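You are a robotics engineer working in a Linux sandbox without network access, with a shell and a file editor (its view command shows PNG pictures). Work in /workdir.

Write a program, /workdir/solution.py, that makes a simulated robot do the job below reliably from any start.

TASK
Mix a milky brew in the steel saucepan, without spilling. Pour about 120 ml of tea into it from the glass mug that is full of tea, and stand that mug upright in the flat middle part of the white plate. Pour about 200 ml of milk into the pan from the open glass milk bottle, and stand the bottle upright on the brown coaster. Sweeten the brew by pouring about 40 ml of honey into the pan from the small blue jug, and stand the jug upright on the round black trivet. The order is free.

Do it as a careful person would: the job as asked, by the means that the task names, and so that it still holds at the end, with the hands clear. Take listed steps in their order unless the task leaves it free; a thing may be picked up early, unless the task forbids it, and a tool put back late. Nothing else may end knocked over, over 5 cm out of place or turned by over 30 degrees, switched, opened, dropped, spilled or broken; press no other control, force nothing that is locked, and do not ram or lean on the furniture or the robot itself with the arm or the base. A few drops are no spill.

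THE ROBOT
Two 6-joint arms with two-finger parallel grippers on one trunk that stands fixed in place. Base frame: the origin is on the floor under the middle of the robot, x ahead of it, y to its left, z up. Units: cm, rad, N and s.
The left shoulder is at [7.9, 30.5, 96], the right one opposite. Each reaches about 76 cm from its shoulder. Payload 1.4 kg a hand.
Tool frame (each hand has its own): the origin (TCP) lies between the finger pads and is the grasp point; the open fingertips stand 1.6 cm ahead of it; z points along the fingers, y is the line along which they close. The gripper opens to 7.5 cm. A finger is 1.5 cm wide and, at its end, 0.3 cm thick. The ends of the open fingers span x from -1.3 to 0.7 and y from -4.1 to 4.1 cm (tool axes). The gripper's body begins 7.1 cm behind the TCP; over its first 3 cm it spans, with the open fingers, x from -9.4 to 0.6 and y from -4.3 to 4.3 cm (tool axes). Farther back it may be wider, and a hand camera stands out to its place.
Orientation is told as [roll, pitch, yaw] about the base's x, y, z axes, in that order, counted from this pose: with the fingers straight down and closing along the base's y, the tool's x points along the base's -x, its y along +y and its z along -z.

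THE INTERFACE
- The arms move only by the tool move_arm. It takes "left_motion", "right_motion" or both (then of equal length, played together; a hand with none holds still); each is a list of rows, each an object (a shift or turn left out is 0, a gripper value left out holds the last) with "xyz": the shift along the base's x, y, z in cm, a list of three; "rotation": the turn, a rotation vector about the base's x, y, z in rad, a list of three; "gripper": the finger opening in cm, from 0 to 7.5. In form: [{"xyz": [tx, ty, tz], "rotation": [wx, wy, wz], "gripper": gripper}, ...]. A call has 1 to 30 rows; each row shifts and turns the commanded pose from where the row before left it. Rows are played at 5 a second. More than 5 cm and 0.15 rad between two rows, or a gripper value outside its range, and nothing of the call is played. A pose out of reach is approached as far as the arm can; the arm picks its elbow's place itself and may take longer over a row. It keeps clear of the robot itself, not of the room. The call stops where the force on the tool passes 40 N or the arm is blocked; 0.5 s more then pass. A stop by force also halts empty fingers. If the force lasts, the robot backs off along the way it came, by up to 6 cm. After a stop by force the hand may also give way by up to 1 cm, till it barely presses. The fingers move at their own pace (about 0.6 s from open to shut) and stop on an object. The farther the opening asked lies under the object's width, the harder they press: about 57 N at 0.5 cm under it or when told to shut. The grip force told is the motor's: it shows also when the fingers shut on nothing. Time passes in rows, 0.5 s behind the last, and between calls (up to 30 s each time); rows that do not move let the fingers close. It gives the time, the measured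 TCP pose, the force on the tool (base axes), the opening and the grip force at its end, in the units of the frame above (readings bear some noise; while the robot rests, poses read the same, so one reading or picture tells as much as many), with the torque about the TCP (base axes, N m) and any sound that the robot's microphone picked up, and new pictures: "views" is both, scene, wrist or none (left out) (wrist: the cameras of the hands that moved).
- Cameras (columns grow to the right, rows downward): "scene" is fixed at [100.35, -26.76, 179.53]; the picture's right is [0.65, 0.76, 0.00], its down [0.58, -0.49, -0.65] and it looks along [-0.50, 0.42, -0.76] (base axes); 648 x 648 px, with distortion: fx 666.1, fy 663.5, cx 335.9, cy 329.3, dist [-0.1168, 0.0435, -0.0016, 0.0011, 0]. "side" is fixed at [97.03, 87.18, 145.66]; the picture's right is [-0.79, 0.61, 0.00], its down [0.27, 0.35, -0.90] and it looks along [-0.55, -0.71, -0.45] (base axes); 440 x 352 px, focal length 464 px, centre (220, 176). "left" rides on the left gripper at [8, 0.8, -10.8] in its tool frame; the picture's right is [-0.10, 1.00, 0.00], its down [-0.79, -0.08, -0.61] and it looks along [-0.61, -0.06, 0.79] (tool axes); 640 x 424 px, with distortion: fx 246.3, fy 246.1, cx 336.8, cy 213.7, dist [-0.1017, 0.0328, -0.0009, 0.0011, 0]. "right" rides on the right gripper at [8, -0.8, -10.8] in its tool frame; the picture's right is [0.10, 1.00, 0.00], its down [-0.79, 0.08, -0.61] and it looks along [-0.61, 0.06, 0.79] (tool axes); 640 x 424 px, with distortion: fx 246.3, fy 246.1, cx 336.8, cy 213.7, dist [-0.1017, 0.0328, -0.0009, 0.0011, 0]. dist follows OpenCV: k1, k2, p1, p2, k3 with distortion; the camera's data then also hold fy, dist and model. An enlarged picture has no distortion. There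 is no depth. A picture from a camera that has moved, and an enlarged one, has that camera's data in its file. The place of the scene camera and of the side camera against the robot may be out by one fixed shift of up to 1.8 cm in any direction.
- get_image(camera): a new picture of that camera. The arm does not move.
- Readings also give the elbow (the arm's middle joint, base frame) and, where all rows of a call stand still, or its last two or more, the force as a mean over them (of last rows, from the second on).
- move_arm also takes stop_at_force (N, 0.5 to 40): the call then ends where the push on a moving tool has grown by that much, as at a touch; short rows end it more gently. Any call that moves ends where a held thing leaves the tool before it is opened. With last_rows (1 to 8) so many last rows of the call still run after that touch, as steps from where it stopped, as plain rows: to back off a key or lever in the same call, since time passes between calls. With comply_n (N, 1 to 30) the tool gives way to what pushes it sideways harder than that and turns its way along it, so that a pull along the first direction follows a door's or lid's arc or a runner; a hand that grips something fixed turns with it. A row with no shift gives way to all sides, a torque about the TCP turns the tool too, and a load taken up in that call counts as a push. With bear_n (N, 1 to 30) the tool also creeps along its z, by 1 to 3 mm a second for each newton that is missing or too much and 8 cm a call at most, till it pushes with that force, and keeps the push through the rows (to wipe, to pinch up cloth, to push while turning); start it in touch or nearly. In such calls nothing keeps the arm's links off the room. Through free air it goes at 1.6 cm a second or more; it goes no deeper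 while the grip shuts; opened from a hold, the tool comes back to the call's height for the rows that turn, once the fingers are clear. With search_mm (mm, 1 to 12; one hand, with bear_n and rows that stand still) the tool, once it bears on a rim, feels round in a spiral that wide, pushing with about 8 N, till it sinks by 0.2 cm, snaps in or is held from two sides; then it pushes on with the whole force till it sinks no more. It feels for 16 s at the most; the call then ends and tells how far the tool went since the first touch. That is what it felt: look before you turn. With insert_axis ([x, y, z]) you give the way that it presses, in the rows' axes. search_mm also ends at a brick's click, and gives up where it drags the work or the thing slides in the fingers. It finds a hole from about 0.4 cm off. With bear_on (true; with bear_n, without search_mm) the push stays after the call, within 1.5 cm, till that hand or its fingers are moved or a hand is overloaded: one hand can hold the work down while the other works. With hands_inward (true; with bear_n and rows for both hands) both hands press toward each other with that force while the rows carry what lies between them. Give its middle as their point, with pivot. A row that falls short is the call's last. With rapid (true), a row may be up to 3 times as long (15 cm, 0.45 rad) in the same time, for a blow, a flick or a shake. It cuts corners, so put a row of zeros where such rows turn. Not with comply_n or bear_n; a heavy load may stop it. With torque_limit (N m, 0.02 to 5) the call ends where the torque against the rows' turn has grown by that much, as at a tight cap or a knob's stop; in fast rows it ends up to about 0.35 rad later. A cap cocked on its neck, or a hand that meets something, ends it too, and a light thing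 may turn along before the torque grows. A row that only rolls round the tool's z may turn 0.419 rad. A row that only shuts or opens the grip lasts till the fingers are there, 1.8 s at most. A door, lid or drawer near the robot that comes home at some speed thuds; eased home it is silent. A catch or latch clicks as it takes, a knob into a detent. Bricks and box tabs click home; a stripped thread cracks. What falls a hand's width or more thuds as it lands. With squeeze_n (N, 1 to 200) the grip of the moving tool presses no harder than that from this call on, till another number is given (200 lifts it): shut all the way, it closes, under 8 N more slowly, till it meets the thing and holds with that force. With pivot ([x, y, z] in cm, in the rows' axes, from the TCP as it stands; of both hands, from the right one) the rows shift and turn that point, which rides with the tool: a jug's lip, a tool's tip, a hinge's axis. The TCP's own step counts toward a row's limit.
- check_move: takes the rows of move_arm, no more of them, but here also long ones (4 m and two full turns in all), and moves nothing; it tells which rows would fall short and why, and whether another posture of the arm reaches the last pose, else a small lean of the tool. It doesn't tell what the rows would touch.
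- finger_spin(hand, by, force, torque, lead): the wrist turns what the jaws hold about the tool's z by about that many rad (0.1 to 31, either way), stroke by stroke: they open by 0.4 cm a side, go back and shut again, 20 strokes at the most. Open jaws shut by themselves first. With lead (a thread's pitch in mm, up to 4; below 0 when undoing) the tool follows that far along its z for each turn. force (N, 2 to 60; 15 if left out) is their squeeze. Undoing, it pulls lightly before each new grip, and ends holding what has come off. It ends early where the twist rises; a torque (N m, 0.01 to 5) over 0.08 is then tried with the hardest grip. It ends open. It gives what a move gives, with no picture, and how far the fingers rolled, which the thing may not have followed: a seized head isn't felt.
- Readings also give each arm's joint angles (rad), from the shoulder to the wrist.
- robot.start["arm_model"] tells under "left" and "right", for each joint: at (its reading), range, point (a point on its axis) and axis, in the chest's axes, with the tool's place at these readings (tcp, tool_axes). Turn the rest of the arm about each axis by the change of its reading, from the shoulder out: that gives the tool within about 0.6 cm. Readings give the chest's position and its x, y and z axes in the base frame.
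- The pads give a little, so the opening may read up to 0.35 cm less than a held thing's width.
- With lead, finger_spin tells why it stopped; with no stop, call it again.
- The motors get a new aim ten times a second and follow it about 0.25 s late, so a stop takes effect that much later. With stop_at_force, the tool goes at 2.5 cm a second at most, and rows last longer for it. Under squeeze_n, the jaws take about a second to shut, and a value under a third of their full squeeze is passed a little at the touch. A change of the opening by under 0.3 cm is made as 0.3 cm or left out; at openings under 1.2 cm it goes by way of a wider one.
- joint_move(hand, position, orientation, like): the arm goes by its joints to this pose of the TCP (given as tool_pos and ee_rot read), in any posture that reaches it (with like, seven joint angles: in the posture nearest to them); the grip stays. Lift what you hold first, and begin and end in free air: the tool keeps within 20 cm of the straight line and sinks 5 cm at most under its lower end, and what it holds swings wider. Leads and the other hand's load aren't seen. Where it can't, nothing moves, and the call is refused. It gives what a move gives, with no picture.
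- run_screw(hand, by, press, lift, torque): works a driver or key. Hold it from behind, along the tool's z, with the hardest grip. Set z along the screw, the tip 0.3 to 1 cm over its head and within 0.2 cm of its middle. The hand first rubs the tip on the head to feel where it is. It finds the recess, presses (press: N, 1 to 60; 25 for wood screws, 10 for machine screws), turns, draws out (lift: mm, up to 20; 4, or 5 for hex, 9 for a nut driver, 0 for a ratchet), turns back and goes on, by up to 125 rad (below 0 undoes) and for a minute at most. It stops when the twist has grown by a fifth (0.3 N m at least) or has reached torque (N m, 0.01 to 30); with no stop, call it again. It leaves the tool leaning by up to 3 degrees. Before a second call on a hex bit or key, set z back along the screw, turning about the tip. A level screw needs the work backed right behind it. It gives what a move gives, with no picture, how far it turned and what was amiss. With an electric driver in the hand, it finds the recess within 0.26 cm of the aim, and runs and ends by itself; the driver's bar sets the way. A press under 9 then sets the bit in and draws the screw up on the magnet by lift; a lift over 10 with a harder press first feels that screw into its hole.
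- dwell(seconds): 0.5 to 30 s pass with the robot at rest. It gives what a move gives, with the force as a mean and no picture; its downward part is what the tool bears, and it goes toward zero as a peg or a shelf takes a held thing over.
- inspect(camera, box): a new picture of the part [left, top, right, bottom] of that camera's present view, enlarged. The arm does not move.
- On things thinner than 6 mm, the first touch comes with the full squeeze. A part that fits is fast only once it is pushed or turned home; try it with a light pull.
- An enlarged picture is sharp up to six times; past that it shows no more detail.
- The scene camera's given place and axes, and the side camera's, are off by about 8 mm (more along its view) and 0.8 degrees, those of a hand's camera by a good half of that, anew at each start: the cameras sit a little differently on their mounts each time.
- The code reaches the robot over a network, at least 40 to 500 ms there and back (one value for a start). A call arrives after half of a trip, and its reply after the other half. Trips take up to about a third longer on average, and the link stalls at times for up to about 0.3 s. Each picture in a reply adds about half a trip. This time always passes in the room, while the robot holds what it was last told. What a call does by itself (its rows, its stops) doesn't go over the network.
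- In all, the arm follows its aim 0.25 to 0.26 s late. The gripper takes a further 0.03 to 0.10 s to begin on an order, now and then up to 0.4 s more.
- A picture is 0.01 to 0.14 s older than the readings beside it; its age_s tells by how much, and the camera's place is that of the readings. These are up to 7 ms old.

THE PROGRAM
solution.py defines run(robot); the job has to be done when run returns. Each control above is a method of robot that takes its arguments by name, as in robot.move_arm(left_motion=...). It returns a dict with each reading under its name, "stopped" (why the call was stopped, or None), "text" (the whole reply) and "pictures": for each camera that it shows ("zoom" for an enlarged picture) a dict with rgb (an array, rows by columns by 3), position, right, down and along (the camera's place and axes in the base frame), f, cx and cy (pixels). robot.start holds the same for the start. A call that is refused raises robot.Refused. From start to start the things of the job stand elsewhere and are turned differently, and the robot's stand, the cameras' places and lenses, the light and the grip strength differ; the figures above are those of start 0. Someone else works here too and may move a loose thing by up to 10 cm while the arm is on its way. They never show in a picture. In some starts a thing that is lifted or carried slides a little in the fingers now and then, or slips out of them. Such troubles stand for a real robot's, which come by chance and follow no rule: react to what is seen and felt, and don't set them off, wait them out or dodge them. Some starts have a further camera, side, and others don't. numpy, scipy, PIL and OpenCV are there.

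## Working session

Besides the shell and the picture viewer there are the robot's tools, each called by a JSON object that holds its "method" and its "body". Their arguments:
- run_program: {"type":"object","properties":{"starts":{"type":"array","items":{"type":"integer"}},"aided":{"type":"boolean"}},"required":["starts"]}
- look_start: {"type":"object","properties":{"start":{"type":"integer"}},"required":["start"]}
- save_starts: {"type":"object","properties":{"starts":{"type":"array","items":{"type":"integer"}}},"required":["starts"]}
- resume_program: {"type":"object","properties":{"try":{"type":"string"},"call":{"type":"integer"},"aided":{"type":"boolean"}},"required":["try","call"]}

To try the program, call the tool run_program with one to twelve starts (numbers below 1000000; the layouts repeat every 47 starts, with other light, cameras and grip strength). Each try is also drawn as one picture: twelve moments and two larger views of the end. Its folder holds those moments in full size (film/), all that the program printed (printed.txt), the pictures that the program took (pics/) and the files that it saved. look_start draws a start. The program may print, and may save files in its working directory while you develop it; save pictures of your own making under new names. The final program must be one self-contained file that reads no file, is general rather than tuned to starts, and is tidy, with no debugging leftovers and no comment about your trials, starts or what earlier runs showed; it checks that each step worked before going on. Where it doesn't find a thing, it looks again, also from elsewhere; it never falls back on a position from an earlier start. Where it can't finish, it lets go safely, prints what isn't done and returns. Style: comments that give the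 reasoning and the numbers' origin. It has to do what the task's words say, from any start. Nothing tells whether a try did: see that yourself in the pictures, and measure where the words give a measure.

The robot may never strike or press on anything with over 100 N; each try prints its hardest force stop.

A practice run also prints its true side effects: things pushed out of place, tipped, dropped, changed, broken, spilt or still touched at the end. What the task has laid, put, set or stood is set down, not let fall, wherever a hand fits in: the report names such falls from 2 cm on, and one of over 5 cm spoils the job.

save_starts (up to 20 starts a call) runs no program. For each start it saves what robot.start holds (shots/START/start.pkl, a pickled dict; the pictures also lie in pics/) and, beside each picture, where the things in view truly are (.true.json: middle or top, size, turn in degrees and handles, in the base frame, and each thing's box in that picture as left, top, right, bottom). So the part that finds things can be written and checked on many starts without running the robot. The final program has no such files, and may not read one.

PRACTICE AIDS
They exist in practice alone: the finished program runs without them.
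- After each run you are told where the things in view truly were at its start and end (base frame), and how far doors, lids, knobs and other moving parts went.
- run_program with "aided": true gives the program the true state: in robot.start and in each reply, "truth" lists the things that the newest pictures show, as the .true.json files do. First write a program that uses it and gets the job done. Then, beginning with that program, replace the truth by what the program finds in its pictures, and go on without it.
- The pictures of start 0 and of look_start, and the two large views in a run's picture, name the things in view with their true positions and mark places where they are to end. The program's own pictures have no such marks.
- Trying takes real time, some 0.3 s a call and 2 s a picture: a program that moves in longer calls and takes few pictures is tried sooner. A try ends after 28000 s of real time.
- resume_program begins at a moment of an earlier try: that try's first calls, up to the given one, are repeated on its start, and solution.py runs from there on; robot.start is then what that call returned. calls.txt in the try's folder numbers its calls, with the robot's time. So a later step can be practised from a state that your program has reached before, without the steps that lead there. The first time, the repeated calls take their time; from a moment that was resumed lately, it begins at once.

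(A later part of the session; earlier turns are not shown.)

```bash
cd /workdir/src; cat a_head.py b_arm.py e_plan.py
```

```text
"""Pours tea, milk and honey into the saucepan and stands each vessel on its mat."""

import copy
import itertools
from typing import NamedTuple

import cv2
import numpy as np
from scipy.integrate import cumulative_trapezoid
from scipy.interpolate import PchipInterpolator
from scipy.ndimage import distance_transform_edt
from scipy.optimize import least_squares
from scipy.spatial.transform import Rotation, Slerp

DEG = np.pi / 180
UP = np.array([0.0, 0.0, 1.0])
COUNTER = 90.0  # height of the worktop, cm


class Trouble(Exception):
    """A step did not work out."""


# ---------------------------------------------------------------- geometry

def unit(v):
    return v / (np.linalg.norm(v, axis=-1, keepdims=True) + 1e-12)


def turn(axis, angle=1.0):
    """Rotation matrices about `axis` by `angle` times its length (both may be arrays)."""
    vec = np.asarray(axis, float) * np.asarray(angle, float)[..., None]
    return Rotation.from_rotvec(vec.reshape(-1, 3)).as_matrix().reshape(vec.shape + (3,))


def turn_vector(R):
    return Rotation.from_matrix(R).as_rotvec()


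def heading(azimuth):
    a = np.asarray(azimuth, float)
    return np.stack([np.cos(a), np.sin(a), 0 * a], -1)


def azimuth_of(v):
    return np.arctan2(v[..., 1], v[..., 0])


def wrap(angle):
    return (angle + np.pi) % (2 * np.pi) - np.pi


def grid(xs, ys, zs):
    return np.stack(np.meshgrid(xs, ys, zs, indexing="ij"), -1).reshape(-1, 3).astype(float)


def span(half, step):
    count = int(round(half / step))
    return step * np.arange(-count, count + 1)


def spline(points, count):
    """`count` evenly spaced points on a smooth curve through the given ones."""
    points = np.array(points, float)
    run = np.r_[0, np.cumsum(np.linalg.norm(np.diff(points, axis=0), axis=1))]
    return PchipInterpolator(run, points)(np.linspace(0, run[-1], count))


class Pose(NamedTuple):
    """Position and axes of a frame; either may hold a stack of them."""
    p: np.ndarray
    R: np.ndarray

    def __matmul__(self, other):
        return Pose(self.p + (self.R @ other.p[..., None])[..., 0], self.R @ other.R)

    def inverse(self):
        back = np.swapaxes(self.R, -1, -2)
        return Pose(-(back @ self.p[..., None])[..., 0], back)

    def carry(self, points):
        """Points (n, 3) of this frame in the outer one."""
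        return self.p[..., None, :] + points @ np.swapaxes(self.R, -1, -2)

    def shifted(self, by):
        return Pose(self.p + by, self.R)

    def full(self):
        """The same with both members spread to one stack shape."""
        shape = np.broadcast_shapes(self.p.shape[:-1], self.R.shape[:-2])
        return Pose(np.broadcast_to(self.p, shape + (3,)), np.broadcast_to(self.R, shape + (3, 3)))

    def at(self, index):
        p, R = self.full()
        return Pose(p[index], R[index])


def upright(position, yaw=0.0):
    return Pose(np.asarray(position, float), turn(UP, yaw))


def chain(*paths):
    """Poses and stacks of poses joined into one stack."""
    paths = [path.full() for path in paths]
    return Pose(np.vstack([path.p.reshape(-1, 3) for path in paths]),
                np.vstack([path.R.reshape(-1, 3, 3) for path in paths]))


# ---------------------------------------------------------------- the arm's build
# Lengths and limits are those of robot.start["arm_model"] with its joints turned to zero.

SIDE = {"left": 1.0, "right": -1.0}
UPPER_ARM, FOREARM, FOREARM_BEND, WRIST_LINK = 26.4, 25.22, 0.240, 7.4
WRIST = np.array([-4.4, 0.0, -16.63])  # where the last two joint axes cross, tool frame
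LIMITS = np.array([[-2.5, -1.536, 0.035, -1.536, -1.536, -2.059],
                   [2.5, 2.059, 3.054, 1.536, 1.536, 2.059]])
STIFFNESS = np.array([8000, 8000, 8000, 1000, 1000, 1000])  # N cm per rad, measured under load
OPEN = 7.5
PARKED = 75 * DEG  # an idle arm swings this far outward, where it hides nothing


def shoulder(hand):
    """The point of the first joint's axis at shoulder height."""
    return np.array([6.0, 30.0 * SIDE[hand], 96.0])


def tool_axes(azimuth, pitch):
    """Fingers toward `azimuth`, `pitch` below the level, closing level, camera underneath."""
    return turn(UP, azimuth) @ turn([0, 1, 0], np.pi / 2 + pitch)


def joint_angles(hand, tool):
    """Inverse kinematics; out of reach, the arm is stretched toward the pose."""
    p, R = tool.full()
    wrist = p + R @ WRIST - shoulder(hand)
    swing = azimuth_of(wrist)
    M = turn(UP, -swing) @ R
    pitch = np.arctan2(M[..., 0, 2], M[..., 2, 2]) % (2 * np.pi)
    x = np.hypot(wrist[..., 0], wrist[..., 1]) - 2 - WRIST_LINK * np.sin(pitch)
    z = wrist[..., 2] - WRIST_LINK * np.cos(pitch)
    bend = np.arccos(np.clip((x * x + z * z - UPPER_ARM ** 2 - FOREARM ** 2) / (2 * UPPER_ARM * FOREARM), -1, 1))
    lift = np.arctan2(x, z) - np.arctan2(FOREARM * np.sin(bend), UPPER_ARM + FOREARM * np.cos(bend))
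    elbow = bend + FOREARM_BEND
    return np.stack([swing, lift, elbow, pitch - lift - elbow, np.arcsin(np.clip(-M[..., 1, 2], -1, 1)),
                     np.arctan2(M[..., 1, 0], M[..., 1, 1])], -1)


def joint_places(hand, angles):
    """The elbow, the first joint of the wrist, and the point where its last two axes cross."""
    slants = np.cumsum(angles[..., 1:4], -1) - [0, FOREARM_BEND, 0]
    outward = heading(angles[..., :1])
    links = outward * np.sin(slants)[..., None] + UP * np.cos(slants)[..., None]
    return shoulder(hand) + 2 * outward + np.cumsum(links * [[UPPER_ARM], [FOREARM], [WRIST_LINK]], -2)


def tool_pose(hand, angles):
    """Forward kinematics."""
    R = turn(UP, angles[..., 0]) @ turn([0, 1, 0], angles[..., 1:4].sum(-1))
    R = R @ turn([1, 0, 0], angles[..., 4]) @ turn(UP, angles[..., 5])
    return Pose(joint_places(hand, angles)[..., 2, :] - R @ WRIST, R)


def sag(hand, tool, centre):
    """By how much each joint gives under 1 N that hangs at `centre` (tool frame)."""
    tool, angles = tool.full(), joint_angles(hand, tool)
    elbow, wrist, cross = np.moveaxis(joint_places(hand, angles), -2, 0)
    across, first = heading(angles[..., 0] + np.pi / 2), shoulder(hand) + 2 * heading(angles[..., 0])
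    axes = np.stack([0 * across + UP, across, across, across, np.cross(across, unit(cross - wrist)), tool.R[..., 2]], -2)
    levers = (tool.p + tool.R @ centre)[..., None, :] - np.stack([first, first, elbow, wrist, cross, cross], -2)
    return -np.cross(axes, levers)[..., 2] / STIFFNESS


def posture(hand, tool):
    """The room left to the arm's limits (cm; below zero the pose is out of reach), and the
    centres of balls that cover the arm from the wrist to the shoulder."""
    angles = joint_angles(hand, tool)
    elbow, wrist, cross = np.moveaxis(joint_places(hand, angles), -2, 0)
    missed = np.linalg.norm(tool.p + tool.R @ WRIST - cross, axis=-1)
    stretch = np.linalg.norm(wrist - shoulder(hand) - 2 * heading(angles[..., 0]), axis=-1) + missed
    # A joint's room counts as the way that a point 22 cm from its axis could still go. With the
    # wrist under 9 cm from the first axis, that joint would have to whip round.
    room = np.minimum.reduce([22 * np.minimum(angles - LIMITS[0], LIMITS[1] - angles).min(-1),
                              1.5 * (UPPER_ARM + FOREARM - stretch),
                              np.linalg.norm((cross - shoulder(hand))[..., :2], axis=-1) - 9])
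    yaw_motor = cross + 6 * np.cross(unit(cross - wrist), heading(angles[..., 0] + np.pi / 2))
    balls = [yaw_motor] + [wrist + (elbow - wrist) * t for t in np.linspace(0, 1, 6)]
    balls += [elbow + (shoulder(hand) - elbow) * t for t in (0.25, 0.5, 0.75)]
    return room, np.stack(balls, -2)


ARM_BALL = 3.8  # radius of those balls


def hand_balls(hand, opening):
    """Balls (x, y, z, radius; tool frame) that cover the hand, measured in pictures of it.
    The fingers are triangular plates that thicken from 0.3 cm at the tip to 2.3 cm."""
    balls = []
    for z, top, thick in [(1.2, -0.7, 0.4), (0, -1.8, 0.5), (-1.2, -2.7, 0.7), (-2.4, -3.5, 1.1),
                          (-3.8, -4.9, 1.6), (-5.8, -8.5, 2.3)]:
        r = thick / 2
        for x in np.linspace(0.7 - r, top + r, int((0.7 - top) / (1 + r)) + 2):
            balls += [(x, side * (opening / 2 + r), z, r) for side in (-1, 1)]
    balls += [(x, y, -8.1, 1.0) for x in np.linspace(-0.4, -8.4, 5) for y in np.linspace(-3.3, 3.3, 5)]
    balls += [(-4.4, 0, z, 3.0) for z in (-11.5, -14.5, -17.5, -20.5)]
    balls += [(x, 0.09 * x * SIDE[hand], -11.9, 0.7) for x in (0, 1.6, 3.2, 4.8, 6.4)]  # camera stalk
    balls += [(8.65, 0.8 * SIDE[hand], -11.6, 1.5)]  # camera
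    return np.array(balls)


def sweep(hand, start, end, count=12):
    """Tool poses from `start` to `end` on an arc about the shoulder. Two poses that hold a
    vessel upright differ by a turn about the vertical, so it stays upright between them."""
    t = np.linspace(0, 1, count)
    polar, axes = [], []
    for pose in (start, end):
        wrist = pose.p + pose.R @ WRIST - shoulder(hand)
        polar.append(np.array([azimuth_of(wrist), np.hypot(*wrist[:2]), wrist[2]]))
        axes.append(turn(UP, -polar[-1][0]) @ pose.R)
    swing, radius, height = (polar[0] + (polar[1] - polar[0]) * t[:, None]).T
    R = turn(UP, swing) @ turn(turn_vector(axes[1] @ axes[0].T), t) @ axes[0]
    return Pose(shoulder(hand) + heading(swing) * radius[:, None] + UP * height[:, None] - R @ WRIST, R)


def line(start, end, count=6):
    """Tool poses on the straight line from `start` to `end`."""
    t = np.linspace(0, 1, count)
    return Pose(start.p + (end.p - start.p) * t[:, None], turn(turn_vector(end.R @ start.R.T), t) @ start.R)


def placed(balls, pose):
    """Balls (x, y, z, radius) of a frame in the outer one."""
    centres = pose.carry(balls[:, :3])
    return np.concatenate([centres, np.broadcast_to(balls[:, 3:], centres.shape[:-1] + (1,))], -1)


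def arm_screens(hand, tool, opening):
    """Balls that hide what the arm hides, grown a little to close the gaps between them."""
    links = posture(hand, tool)[1]
    links = np.concatenate([links, np.full(links.shape[:-1] + (1,), ARM_BALL + 1)], -1)
    return np.concatenate([links, placed(hand_balls(hand, opening) + [0, 0, 0, 0.45], tool)], -2)


def hanging(hand, swing):
    """The arm folded behind the worktop's edge with its fingers down, swung outward by `swing`."""
    swing *= SIDE[hand]
    return Pose(shoulder(hand) + 20 * heading(swing) + 4 * UP, tool_axes(swing, 90 * DEG))


def lookout(hand, swing=-8 * DEG):
    """High over the worktop's edge, from where the hand's camera overlooks all within reach."""
    swing *= SIDE[hand]
    return Pose(shoulder(hand) + 24 * heading(swing) + 18 * UP, tool_axes(swing, 52 * DEG))


# ---------------------------------------------------------------- planning

AMPLE = 3.0   # clearances are followed up to this, cm
ENOUGH = 2.2  # more than this makes a plan no better: the map is good to 0.7 cm, the hand to 0.5
AZIMUTHS = np.arange(-170, 181, 10) * DEG


def things_gap(things, points, radii):
    """Least distance of each set of balls (..., n, 3) from the things."""
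    gaps, radii = np.full(points.shape[:-1], AMPLE), np.broadcast_to(radii, points.shape[:-1])
    for name, pose in things.items():
        shape, own = SHAPES[name], placed(SHAPES[name].balls, pose)
        margin = AMPLE + radii.max(initial=0) + 1.5
        near = points[..., 2] < own[:, 2].max() + margin
        for axis in (0, 1):
            near &= (points[..., axis] > own[:, axis].min() - margin) & (points[..., axis] < own[:, axis].max() + margin)
        local = (points[near] - pose.p) @ pose.R
        gaps[near] = np.minimum(gaps[near], np.minimum(shape.body_gap(local), shape.handle_gap(local)) - radii[near])
    return gaps.min(-1)


def without(things, *names):
    return {name: pose for name, pose in things.items() if name not in names}


class Mover:
    """One hand, with or without a vessel in it; `hold` is the vessel's pose in the tool frame."""

    def __init__(self, hand, vessel=None, hold=None, opening=OPEN):
        self.hand, self.vessel, self.hold = hand, vessel, hold
        self.balls = hand_balls(hand, opening)
        self.load = None if vessel is None else SHAPES[vessel].balls

    def gaps(self, tools, arm, things, resting_on=None):
        """At each pose of the ways (the last axis of the stack `tools`), the least gap to the worktop
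        and the things. If a way ends with the load standing, `resting_on` lists what it may touch
        besides the worktop, and it may come ever nearer to its neighbours."""
        points = tools.carry(self.balls[:, :3])
        gaps = [things_gap(things, arm, ARM_BALL), things_gap(things, points, self.balls[:, 3]),
                1.5 * (points[..., 2] - self.balls[:, 3] - COUNTER).min(-1)]
        if self.vessel:
            points = (tools @ self.hold).carry(self.load[:, :3])
            gap = things_gap(without(things, *resting_on or ()), points, self.load[:, 3])
            if resting_on is None:
                gaps += [gap, points[..., 2].min(-1) - COUNTER]
            else:
                gaps.append(gap + np.linspace(0, 1.5, gap.shape[-1]))
        return np.minimum.reduce(gaps)

    def clearance(self, tools, things, resting_on=None):
        """For each way, its least gap or room to the arm's limits."""
        tools = tools.full()
        room, arm = posture(self.hand, tools)
        room = np.array(np.minimum(room.min(-1), AMPLE))
        live = room > 0
        room[live] = np.minimum(room[live], self.gaps(tools.at(live), arm[live], things, resting_on).min(-1))
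        return room - (room <= 0)  # so that no lesser cost makes a touch look like the better choice

    def overload(self, tools):
        """The cost of postures in which the load bends the hand down far. From about 15 degrees
        on, friction included, the robot takes itself for blocked and lets the hand sink."""
        give = sag(self.hand, tools, self.hold.carry(SHAPES[self.vessel].centre[None])[0])
        bent = JOBS[self.vessel].weight() * np.hypot(give[..., 1:4].sum(-1), give[..., 4])
        return 0.5 * np.maximum(bent / DEG - 11.5, 0)

    def tool_for(self, vessel_pose):
        return vessel_pose @ self.hold.inverse()

    def drawn_in(self, pose, farther):
        """The pose drawn toward the shoulder until it is within reach, and `farther` cm more."""
        outward = (pose.p - shoulder(self.hand)) * [1, 1, 0]
        most = max(np.linalg.norm(outward) - 27, 0)
        draws = np.minimum(np.arange(16), most)
        room = posture(self.hand, pose.shifted(-unit(outward) * draws[:, None]))[0]
        return pose.shifted(-unit(outward) * min(draws[np.minimum(room, 1).argmax()] + farther, most))

    def detours(self, start, end):
        """Ways from `start` to `end` as lists of stops, the plainest first: direct, or lifted and drawn
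        in. A steep hand can't rise far, so it may also take on the flatter pitch for the lifted part."""
        yield [start, end]
        flatter = max(start, end, key=lambda pose: pose.R[2, 2])
        options = itertools.product((4, 8, 11, 14, 19, 25), (0, 4, 9, 15), range(1 + (abs(start.R[2, 2] - end.R[2, 2]) > 0.1)))
        for rise, draw, flatten in sorted(options, key=lambda option: np.dot(option, [1, 1.5, 8])):
            stops = [start]
            for pose in (start, end):
                swing = azimuth_of(pose.p - shoulder(self.hand)) - azimuth_of(flatter.p - shoulder(self.hand))
                place = np.r_[pose.p[:2], max(pose.p[2], min(start.p[2], end.p[2]) + rise)]
                stops.append(self.drawn_in(Pose(place, turn(UP, swing) @ flatter.R if flatten else pose.R), draw))
            yield stops + [end]

    def route(self, start, end, things, margin=0.6):
        """The legs of the first detour that keeps well clear, else of the one that lacks least, and
        whether it is safe: `margin` cm from everything, or not much nearer than its ends are."""
        best, least = None, np.inf
        for stops in self.detours(start, end):
            legs = [sweep(self.hand, a, b, 8 + int(np.linalg.norm(b.p - a.p) / 2)) for a, b in zip(stops, stops[1:])]
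            path = chain(*legs)
            room, arm = posture(self.hand, path)
            run = np.r_[0, np.cumsum(np.linalg.norm(np.diff(path.p, axis=0), axis=1))]
            lack = 2 * shortfall(room, run, 0.5)
            if lack < least:
                gaps = self.gaps(path, arm, things)
                safe = shortfall(gaps, 0 * run, 1.0) < 1.0 - margin and shortfall(room, 0 * run, 0.0) < 1.0
                lack = max(lack, shortfall(gaps, run, 2.5)) + 3 * (not safe)
                if lack < least:
                    best, least = ([leg for leg in legs if not np.allclose(leg.R[0], leg.R[-1]) or np.ptp(leg.p, axis=0).any()], safe), lack
                    self.dev = round(float(lack), 1), round(float(gaps.min()), 1), round(float(room.min()), 1)  # DEV
            if least < 0.3:
                break
        return best


def shortfall(room, run, wanted):
    """By how much the room along a way is less than wanted. Near the ends, which may be tight, it
    only has to grow by a quarter of the way `run` from them."""
    return (np.minimum(np.minimum(room[0] + run / 4, room[-1] + (run[-1] - run) / 4), wanted) - room).max()


def slides(tools, offsets, count=4):
    """Straight ways that end at `tools` and begin `offsets` (back, up) from them. With a third
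    number, the fingers begin raised by so many degrees, and are as they should be 2/3 along."""
    tools, (back, up, raised) = tools.full(), (*offsets, 0)[:3]
    shares, azimuth = np.linspace(1, 0, count), azimuth_of(tools.R[..., None, :, 2])
    return Pose(tools.p[..., None, :] + (up * UP - back * heading(azimuth)) * shares[:, None],
                turn(heading(azimuth - np.pi / 2), raised * DEG * np.maximum(1.5 * shares - 0.5, 0)) @ tools.R[..., None, :, :])


def strain(hand, tools):
    """How far the fingers point away from the arm's own direction (rad); ties go to the least."""
    return np.abs(wrap(azimuth_of(tools.R[..., 2]) - azimuth_of(tools.p - shoulder(hand))))


class Grasp(NamedTuple):
    hand: str
    vessel: str
    grip: Grip
    hold: Pose  # the vessel's pose in the tool frame

    def mover(self):
        return Mover(self.hand, self.vessel, self.hold, self.grip.width)

    def eye(self):
        """The hand's camera in the vessel's frame."""
        return self.hold.inverse().carry(np.array([[8, 0.8 * SIDE[self.hand], -10.8]]))[0]

    def snugness(self):
        """Clearance between the vessel's handle and the hand, on the way in and when shut."""
        tool, gaps = self.hold.inverse(), []
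        for mover, way in [(Mover(self.hand), slides(tool, self.grip.ways[0], 8)), (self.mover(), tool)]:
            gaps.append((SHAPES[self.vessel].handle_gap(way.carry(mover.balls[:, :3])) - mover.balls[:, 3]).min())
        return min(gaps)


def all_grasps(vessel):
    grasps = []
    for hand, grip in itertools.product(SIDE, JOBS[vessel].grips):
        for pitch, handle in itertools.product(grip.pitches, grip.handles):
            tool = Pose(np.array([-grip.short, 0, grip.height]), tool_axes(0, pitch * DEG))
            grasps.append(Grasp(hand, vessel, grip, tool.inverse() @ upright(np.zeros(3), handle * DEG)))
    return [grasp for grasp in grasps if grasp.snugness() > 0.3]


LIFTS = ((0.0, 4.0), (4.0, 3.5), (0.0, 4.0, 12), (2.0, 3.5, 12))  # (back, up, raised) to where a vessel is lifted, and from where it is set down


class Stand(NamedTuple):
    """Taking a vessel from a place, or putting it there."""
    worth: float  # mainly the least clearance, cm
    pose: Pose
    lift: tuple
    way: tuple


def rate_stands(grasp, poses, things, resting_on=()):
    """The worth of the grasp at each of the vessel's poses, with the best lift and way there."""
    mover, rest = grasp.mover(), without(things, grasp.vessel)
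    tools = mover.tool_for(poses)
    lifts = np.minimum([mover.clearance(slides(tools, lift), rest, resting_on) for lift in LIFTS], ENOUGH)
    above = tools.shifted(grasp.grip.drop * UP)
    ways = np.minimum([Mover(grasp.hand).clearance(slides(above, way), rest) for way in grasp.grip.ways], ENOUGH)
    worth = np.minimum(lifts.max(0), ways.max(0)) - 0.2 * strain(grasp.hand, tools) - mover.overload(tools)
    return worth, lifts.argmax(0), ways.argmax(0)


def best_stand(grasp, poses, things, resting_on=(), cost=0.0):
    poses = chain(poses)
    worth, lift, way = rate_stands(grasp, poses, things, resting_on)
    i = (worth - cost).argmax()
    return Stand(float((worth - cost)[i]), poses.at(i), LIFTS[lift[i]], grasp.grip.ways[way[i]])


def all_ways_round(places):
    """A vessel at each of the places, turned every way."""
    return chain(upright(places[:, None], AZIMUTHS))


def plan_on_mat(grasp, things):
    """The best way to stand the vessel on its mat."""
    job = JOBS[grasp.vessel]
    middle = things[job.mat].p + job.seat * UP
    offsets = np.vstack([np.zeros((1, 3))] + [circle(0, job.leeway * k, 8) for k in (0.6, 1) if job.leeway])
    poses = all_ways_round(middle + offsets)
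    return best_stand(grasp, poses, things, [job.mat], 0.04 * np.linalg.norm(poses.p - middle, axis=1) ** 2)


class Pour(NamedTuple):
    """Tilting a vessel over the pan."""
    worth: float
    lip: np.ndarray    # the point of its rim that the liquid leaves by, in its own frame
    toward: float      # azimuth of the stream
    tilts: np.ndarray
    places: np.ndarray  # of the lip at those tilts

    def vessel_at(self, tilt):
        toward, index = np.asarray(self.toward), np.interp(tilt, self.tilts, np.arange(len(self.tilts)))
        R = turn(np.cross(UP, heading(toward)), tilt) @ turn(UP, toward - azimuth_of(self.lip))
        shares = np.maximum(1 - np.abs(np.asarray(index)[..., None] - np.arange(len(self.tilts))), 0)
        return Pose(shares @ self.places - R @ self.lip, R)


LANDING = 5.2  # the stream stays this near the pan's middle; the pan's inside radius is 8.7 cm


def lip_heights(grasp, lip, tilts):
    """The lowest heights of the lip at which the vessel and the camera's housing stay 2.2 cm above the
    pan's rim; 3 cm for the jug, which may swing. Upright they stay higher, as friction leaves the hand
    up to 1.5 cm low on the way back."""
    pan, toward = SHAPES["pan"], unit(lip * [1, 1, 0])
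    balls = np.vstack([SHAPES[grasp.vessel].balls, placed(hand_balls(grasp.hand, OPEN)[-1:], grasp.hold.inverse())])
    points = (balls[:, :3] - lip) @ np.swapaxes(turn(np.cross(UP, toward), tilts), -1, -2)
    over_pan = np.hypot(points[..., 0], points[..., 1]) < pan.width + 7
    margin = np.interp(tilts, [0, JOBS[grasp.vessel].dry * DEG], [3.6, 3.0 if grasp.vessel == "jug" else 2.2])
    return pan.height + margin + np.where(over_pan, balls[:, 3] - points[..., 2], 0.5).max(-1).clip(0.5)


def stream_gap(grasp, lip, tilts):
    """How far the middle of the falling stream stays from the hand."""
    pour = Pour(0, lip, 0.0, tilts, np.zeros((len(tilts), 3)))
    mover = grasp.mover()
    balls = placed(mover.balls, mover.tool_for(pour.vessel_at(tilts)))
    stream = grid([0], [0], -np.arange(10))
    return (np.linalg.norm(balls[..., None, :3] - stream, axis=-1) - balls[..., 3:]).min()


def plan_pour(grasp, things):
    """The best way to tilt the vessel over the pan. A weak flow clings to the wall and drips from
    the foot, so the lip goes past the pan's middle, as far as the stream's arc allows."""
    shape, job, mover = SHAPES[grasp.vessel], JOBS[grasp.vessel], grasp.mover()
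    pan, rest, toward = things["pan"].p, without(things, grasp.vessel), AZIMUTHS[:, None]
    inward = unit((shoulder(grasp.hand) - pan) * [1, 1, 0])
    # A steep hand can't hold the jug upright over the pan: it comes there tilted a little already.
    starts = [(0, 0)] + (list(itertools.product((15, 30, 45), (0, 8))) if shape.spout else [])  # tilt, and how far drawn in
    best = Pour(-np.inf, *[None] * 4)
    for side, (first, drawn) in itertools.product(grasp.grip.pours, starts):
        lip = shape.lip(np.pi if shape.spout else azimuth_of(grasp.hold.R[2]) + side * DEG)
        tilts = np.r_[np.linspace(first, job.dry, 4)[:-1], np.linspace(job.dry, job.steepest, 6)] * DEG
        # The farther a grip's own lip is from its first choice, the more the weight twists the grip.
        cost = 0.008 * abs(abs(side) - abs(grasp.grip.pours[0])) + 0.005 * first + 0.01 * drawn
        cost += 0.6 * max(2.5 - stream_gap(grasp, lip, tilts[-3:]), 0)
        for nearer, higher in itertools.product((0, 2, 3.5), (0, 1.2, 2.5, 6)):
            if ENOUGH - cost - 0.12 * nearer - 0.1 * higher < best.worth:
                continue
            ahead = nearer * heading(toward) @ inward
            past = min(np.sqrt(LANDING ** 2 - nearer ** 2) - job.throw, 2.5) - np.maximum(ahead, 0)
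            places = pan + (lip_heights(grasp, lip, tilts) + higher)[:, None] * UP + past[..., None] * heading(toward)
            places = places + (nearer + drawn * np.interp(tilts, tilts[[0, 3]], [1, 0]))[:, None] * inward
            tools = mover.tool_for(Pour(0, lip, toward, tilts, places).vessel_at(tilts))
            worth = np.minimum(mover.clearance(tools, rest), ENOUGH) - 0.2 * strain(grasp.hand, tools).mean(-1)
            worth -= cost + 0.12 * nearer + 0.1 * higher + mover.overload(tools).max(-1)
            i = worth.argmax()
            if worth[i] > best.worth:
                best = Pour(float(worth[i]), lip, AZIMUTHS[i], tilts, places[i])
    return best


class Errand(NamedTuple):
    """What to do with one grasp: pour or not, and where to put the vessel (None: on its mat)."""
    worth: float
    grasp: Grasp
    pours: bool
    rest_at: Pose = None
    regrasps: int = 0  # how many further errands the vessel will need

    def tightest(self):
        return self.worth + REGRASP * self.regrasps


REGRASP = 0.5  # what another grasp costs, in cm of clearance


def plan_errand(vessel, things, to_pour, spots, bonus=lambda grasp: 0.0):
    """The first errand of the best chain of up to three that gets the vessel poured and on its mat.
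    Between them it may rest at `spots`. A chain is worth as much as its tightest step."""
    grasps, mat = all_grasps(vessel), [JOBS[vessel].mat]
    takes = np.array([best_stand(grasp, things[vessel], things, mat).worth + bonus(grasp) for grasp in grasps])
    if SHAPES[vessel].handle is None:  # then all grasps of one hand and pitch are alike once it is lifted
        count = len(JOBS[vessel].grips[0].handles)
        keep = takes.reshape(-1, count).argmax(1) + np.arange(0, len(takes), count)
        grasps, takes = [grasps[i] for i in keep], takes[keep]
    ends = np.array([plan_on_mat(grasp, things).worth for grasp in grasps])
    pours = np.array([plan_pour(grasp, things).worth if to_pour else np.inf for grasp in grasps])
    direct = np.minimum.reduce([takes, pours, ends]) + 0.02 * takes
    best = Errand(direct.max(), grasps[direct.argmax()], to_pour)
    if best.worth > ENOUGH - 2 * REGRASP:
        return best

    rests = all_ways_round(spots)
    stands = np.array([rate_stands(grasp, rests, things)[0] for grasp in grasps])
    stands -= 0.005 * np.linalg.norm(rests.p - things[vessel].p, axis=1)

    def onward(limits):
        """For each rest, the worth of going on from there by a grasp that is worth `limits` after."""
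        return np.minimum(stands, limits[:, None]).max(0)

    finish = onward(ends)
    again = np.minimum(stands, finish).max(1)  # for each grasp: to another rest, and from there to the mat
    chains = [(to_pour, 1, finish), (to_pour, 2, onward(again))]
    if to_pour:
        chains += [(False, 1, onward(np.minimum(pours, ends))), (False, 2, onward(np.minimum(pours, again)))]
    for pouring, regrasps, later in chains:
        firsts = (np.minimum(takes, pours) if pouring else takes)[:, None]
        worth = np.minimum(np.minimum(firsts, stands), later) + 0.02 * (firsts + stands + later) / 3 - REGRASP * regrasps
        i, j = np.unravel_index(worth.argmax(), worth.shape)
        if worth[i, j] > best.worth:
            best = Errand(worth[i, j], grasps[i], pouring, rests.at(j), regrasps)
    return best
```

```bash
cd /workdir/src; cat d_x.py; grep -n "^def \|^class \|^[A-Z_]* =" c_shapes.py d_vision.py; cat ../dev/spy.py ../dev/p11.py ../dev/build.sh
```

```text
# ---------------------------------------------------------------- gauging

def slid_down(view, shape, pose):
    """How far below `pose` the held mug has slid. Clear glass takes on whatever is behind it,
    so only the edges of its thick foot count, and no slide is likeliest."""
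    points, tangents = shape.outline((view.eye - pose.p) @ pose.R)
    foot = (points[:, 2] < 1.4) & (np.abs(tangents[:, 2]) < 0.5)
    if not foot.any():
        return 0.0
    drops = np.arange(-0.9, 2.0, 0.03)
    scores = match(view, pose.carry(points[foot]), tangents[foot] @ pose.R.T, -drops[:, None] * pose.R[:, 2], 0.05)
    best = (scores - 0.08 * np.minimum(np.abs(drops) / 0.3, 1) - 0.03 * np.abs(drops)).argmax()
    slid_down.dev = scores[best], np.where(np.abs(drops - drops[best]) > 0.25, scores, -1).max()  # DEV
    return float(drops[best]) if scores[best] > 0.15 else 0.0


def swung(view, shape, tool, hold):
    """The hold of the jug, which may have slid, and swung about the line between the pads.
    It changes only if the outline then fits well, and clearly better."""
    shifts, tried = grid(span(0.8, 0.1), [0], span(0.8, 0.1)) @ tool.R.T, []
    for angle in span(24 * DEG, 2 * DEG):
        guess = tool @ Pose(np.zeros(3), turn([0, 1, 0], angle)) @ hold
        points, tangents = seen_outline(view, shape, guess)
        seen = view.sees(points)
        if seen.any():
            scores = match(view, points[seen], tangents[seen], shifts, 0.08) - 0.04 * np.linalg.norm(shifts, axis=1)
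            tried.append((scores.max() - 0.1 * abs(angle) - min(0.7 * abs(angle), 0.05), guess.shifted(shifts[scores.argmax()])))
    if not tried:
        return hold
    found, _ = fit(view, shape, max(tried, key=lambda pair: pair[0])[1], [0.2] * 3 + [0.02, 0.02, 0.04], 0.3)
    now, before = on_edges(view, shape, found), on_edges(view, shape, tool @ hold)
    swung.dev = now, before  # DEV
    return tool.inverse() @ found if now > max(before + 0.06, 0.5) else hold


def amber_area(view, pose):
    """How much (square cm) of the jug's spout is yellower than its dark inside. The glaze is blue,
    and its highlights are pink rather than yellow, so this grows when honey comes into view."""
    step, level = 0.05, [SHAPES["jug"].height - 0.1]
    spout, inside = (view.colour(pose.carry(grid(np.arange(*ends, step), span(1.1, step), level)), 0.75) @ [0, 0.5, 1]
                     for ends in [(-4.6, -2.0), (-2.0, -1.2)])
    return float(np.clip((spout - np.median(inside) - 0.15) / 0.1, 0, 1).sum() * step ** 2)


def liquid_volume(view, shape, pose, expected, doubt):
    """What an upright glass vessel holds, by the edge that its level draws on the near wall."""
    levels = np.arange(1.5, 11.8, 0.03)
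    volumes = shape.volume(levels)
    likely = np.abs(volumes - expected) < 4 * doubt
    azimuths = azimuth_of((view.eye - pose.p) @ pose.R) + span(57 * DEG, 3 * DEG)
    outward = heading(azimuths) * (shape.radius(levels) - 0.22)[:, None, None]  # the glass is about that thick
    heights = levels[:, None] - outward @ pose.R[2] / pose.R[2, 2]  # the level stays level if the vessel leans
    points = pose.carry(outward + heights[..., None] * UP)
    bare = ~shape.labelled(azimuths, heights, 0.3) & view.frames(view.project(points))
    step = view.colour(points - 0.12 * pose.R[:, 2]) - view.colour(points + 0.12 * pose.R[:, 2])
    if shape.labels:
        # Milk hides all behind it, so in each column its level is the lowest edge. Above 7.5 cm the
        # hand's shadow has edges too; there it is enough that the milk is smooth just below.
        edge = np.tanh((step ** 2).sum(-1) / 0.1 ** 2) * bare
        below = np.maximum(np.maximum.accumulate(edge * ((levels < 7.5) & likely)[:, None]), 0.7 * edge)
        strength = edge - np.vstack([0 * below[:10], below[:-10]])
    else:  # tea takes the blue out of whatever is behind it, and leaves the red
        strength = 0.6 * np.tanh(step @ [-1, 1 / 2, 1 / 3] / 0.15) + 0.4 * np.tanh(step[..., 1] / 0.1)
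    scores = likely * (strength * bare).sum(1) / (bare.sum(1) + 3)
    best = (scores - 0.05 * np.minimum(((volumes - expected) / doubt) ** 2, 8)).argmax()
    liquid_volume.dev = scores[best], np.where(np.abs(levels - levels[best]) > 0.4, scores, -1).max()  # DEV
    return float(volumes[best]) if scores[best] > 0.2 else None


c_shapes.py:3:def circle(z, radius, count):
c_shapes.py:7:def in_mm(length):
c_shapes.py:11:class Shape:
c_shapes.py:170:SHAPES = {
c_shapes.py:205:class Grip(NamedTuple):
c_shapes.py:227:class Job(NamedTuple):
c_shapes.py:247:SIDEWAYS = (90, -90, 72, -72, 58, -58)
c_shapes.py:248:JOBS = {
d_vision.py:3:class View:
d_vision.py:99:FAINT = 0.045  # slope of the tone (per blur width) that counts as half an edge; grain stays below it
d_vision.py:102:def sample(image, pixels):
d_vision.py:109:def sight_gap(eye, points, balls):
d_vision.py:119:def seen_outline(view, shape, pose, **parts):
d_vision.py:125:def match(view, points, tangents, shifts, slack):
d_vision.py:134:def fit(view, shape, pose, spread, reach):
d_vision.py:167:def peaks(shifts, scores, count, apart):
d_vision.py:176:def likeness(view, shape, points):
d_vision.py:183:def on_edges(view, shape, pose, details=True):
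d_vision.py:190:def label_contrast(view, shape, pose, shifts, inset):
d_vision.py:198:def judge(view, shape, pose):
d_vision.py:210:def shown(view, shape, pose):
d_vision.py:215:def label_scores(view, shape, pose, turns):
d_vision.py:226:def turn_scores(view, shape, pose, turns):
d_vision.py:245:def all_round(shape):
d_vision.py:250:def faced(view, shape, pose):
d_vision.py:258:def candidates(view, shape, tiles, shifts, slack, count, others=None):
d_vision.py:283:def locate(view, shape, guess, across, tilt, turned=False):
d_vision.py:300:def follow(view, shape, guess, shifts, spread, details=True):
d_vision.py:311:def by_labels(view, shape, guess, reach, turns, tilt):
d_vision.py:336:def pinpoint(view, shape, guess, across, tilt, turned=False):
d_vision.py:345:def plumb(view):
d_vision.py:367:def middle_of(shape, pose):
d_vision.py:371:def at_height(view, point, height):
d_vision.py:376:def aside(view, point, other):
d_vision.py:381:def stood(view, shape, pose, height):
d_vision.py:387:def resect(view, seen, things):
d_vision.py:401:def worktop_tone(view):
d_vision.py:407:class Fingers:
d_vision.py:418:def mount_error(view, tool):


# ---- development wrapper
import pickle, sys, traceback, time
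WAIT={}
np.set_printoptions(precision=2, suppress=True, linewidth=220)
exec('''NAMES={'glass mug':'mug','steel saucepan':'pan','glass milk bottle':'bottle','milk jug':'jug','white plate':'plate','coaster':'coaster','trivet':'trivet'}''')
def truth_map(truth):
    T={}
    for t in truth or []:
        n=NAMES.get(t['name'])
        if not n or n in T: continue
        c=np.array(t.get('centre',t.get('top')),float);y=np.radians(t['yaw'])
        c=c-heading(y)*{'mug':1.2,'pan':9.2,'jug':1.85}.get(n,0);c[2]=t['foot_top_z'][0] if 'foot_top_z' in t else 90
        T[n]=upright(c,y)
    return T
LOG=[];OUT=[sys.stdout];VIEWS=[]
TR=[0]
def say(*a,**k):
    print(*[str(x)[:90] for x in a],file=OUT[0],**k);print(*a)
    TR[0]+=a[0]=='Trouble:'
    if TR[0]>=7 and a[0]=='Trouble:': raise RuntimeError('dev stop')
def jpg(rgb): return cv2.imencode('.jpg',rgb,[cv2.IMWRITE_JPEG_QUALITY,96,cv2.IMWRITE_JPEG_SAMPLING_FACTOR,cv2.IMWRITE_JPEG_SAMPLING_FACTOR_444])[1]
def keep(tag,view,name=None,pose=None,**more):
    "log a view with a fitted pose"
    if not hasattr(view,'_jpg'): view._jpg=jpg(view.rgb)
    VIEWS.append(dict(tag=tag,call=len(LOG),jpg=view._jpg,cam=tuple(view.camera),focal=view.focal,centre=view.centre,dist=view.dist,white=view.white,
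        screens=view.screens.astype(np.float32),name=name,pose=None if pose is None else tuple(pose),**more))
    return len(VIEWS)-1
class Spy:
    def __init__(s,robot): s._r=robot;s.start=robot.start;s.Refused=robot.Refused;s.truth=truth_map(robot.start.get('truth'));s.raw=robot.start.get('truth')
    def __getattr__(s,k):
        f=getattr(s._r,k)
        def g(**kw):
            if len(LOG)>760: raise RuntimeError('dev cap')
            t0=time.time();r=f(**kw);WAIT[k]=WAIT.get(k,0)+time.time()-t0;s.last=r;LOG.append((k,kw,{a:b for a,b in r.items() if a!='pictures'}))
            if r.get('truth'): s.truth.update(truth_map(r['truth']));s.raw=r['truth']
            if k=='move_arm':
                h='left' if 'left_motion' in kw else 'right'
                print(f"   #{len(LOG)} t={r['time_s']} {h} n={len(kw[h+'_motion'])}",np.array(r[h+'_tool_pos']),'F',np.array(r[h+'_contact_force']),'w',r[h+'_grip_width'],r[h+'_grasp_force'],r['stopped'] or '',
                      *[f'{a}: {b}' for a,b in r.items() if not a.startswith(('left_','right_','chest')) and a not in('pictures','text','time_s','stopped','truth') and 'allow a turn' not in a])
            return r
        return g
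_run=globals().get('run')
def run(robot):
    OUT[0]=sys.stdout;sys.stdout=open('out.txt','w')
    try: (globals().get('main') or _run)(Spy(robot))
    except Exception: traceback.print_exc(file=sys.stdout);print(traceback.format_exc(limit=-2)[-400:],file=OUT[0])
    print('wait',{k:round(v) for k,v in WAIT.items()},'cpu',round(time.process_time()))
    pickle.dump((LOG,VIEWS),open('log.pkl','wb'));sys.stdout.close();sys.stdout=OUT[0]
def main(robot):
    C=Cook(robot)
    _s=C.survey
    def survey():
        _s()
        if robot.truth and not hasattr(C,'told'):
            C.told=1
            for n,p in C.things.items(): print('map',n,p.p-robot.truth[n].p,round(wrap(azimuth_of(p.R[:,0])-azimuth_of(robot.truth[n].R[:,0]))/DEG))
    C.survey=survey
    C.work()
    say('t',round(max(a.time for a in C.arms.values())),'calls',len(LOG))
#!/bin/bash
cd /workdir/src; cat [a-g]_*.py > ../dev/sol.py; cat ../dev/sol.py "${@/#/../dev/}" > ../solution.py
```

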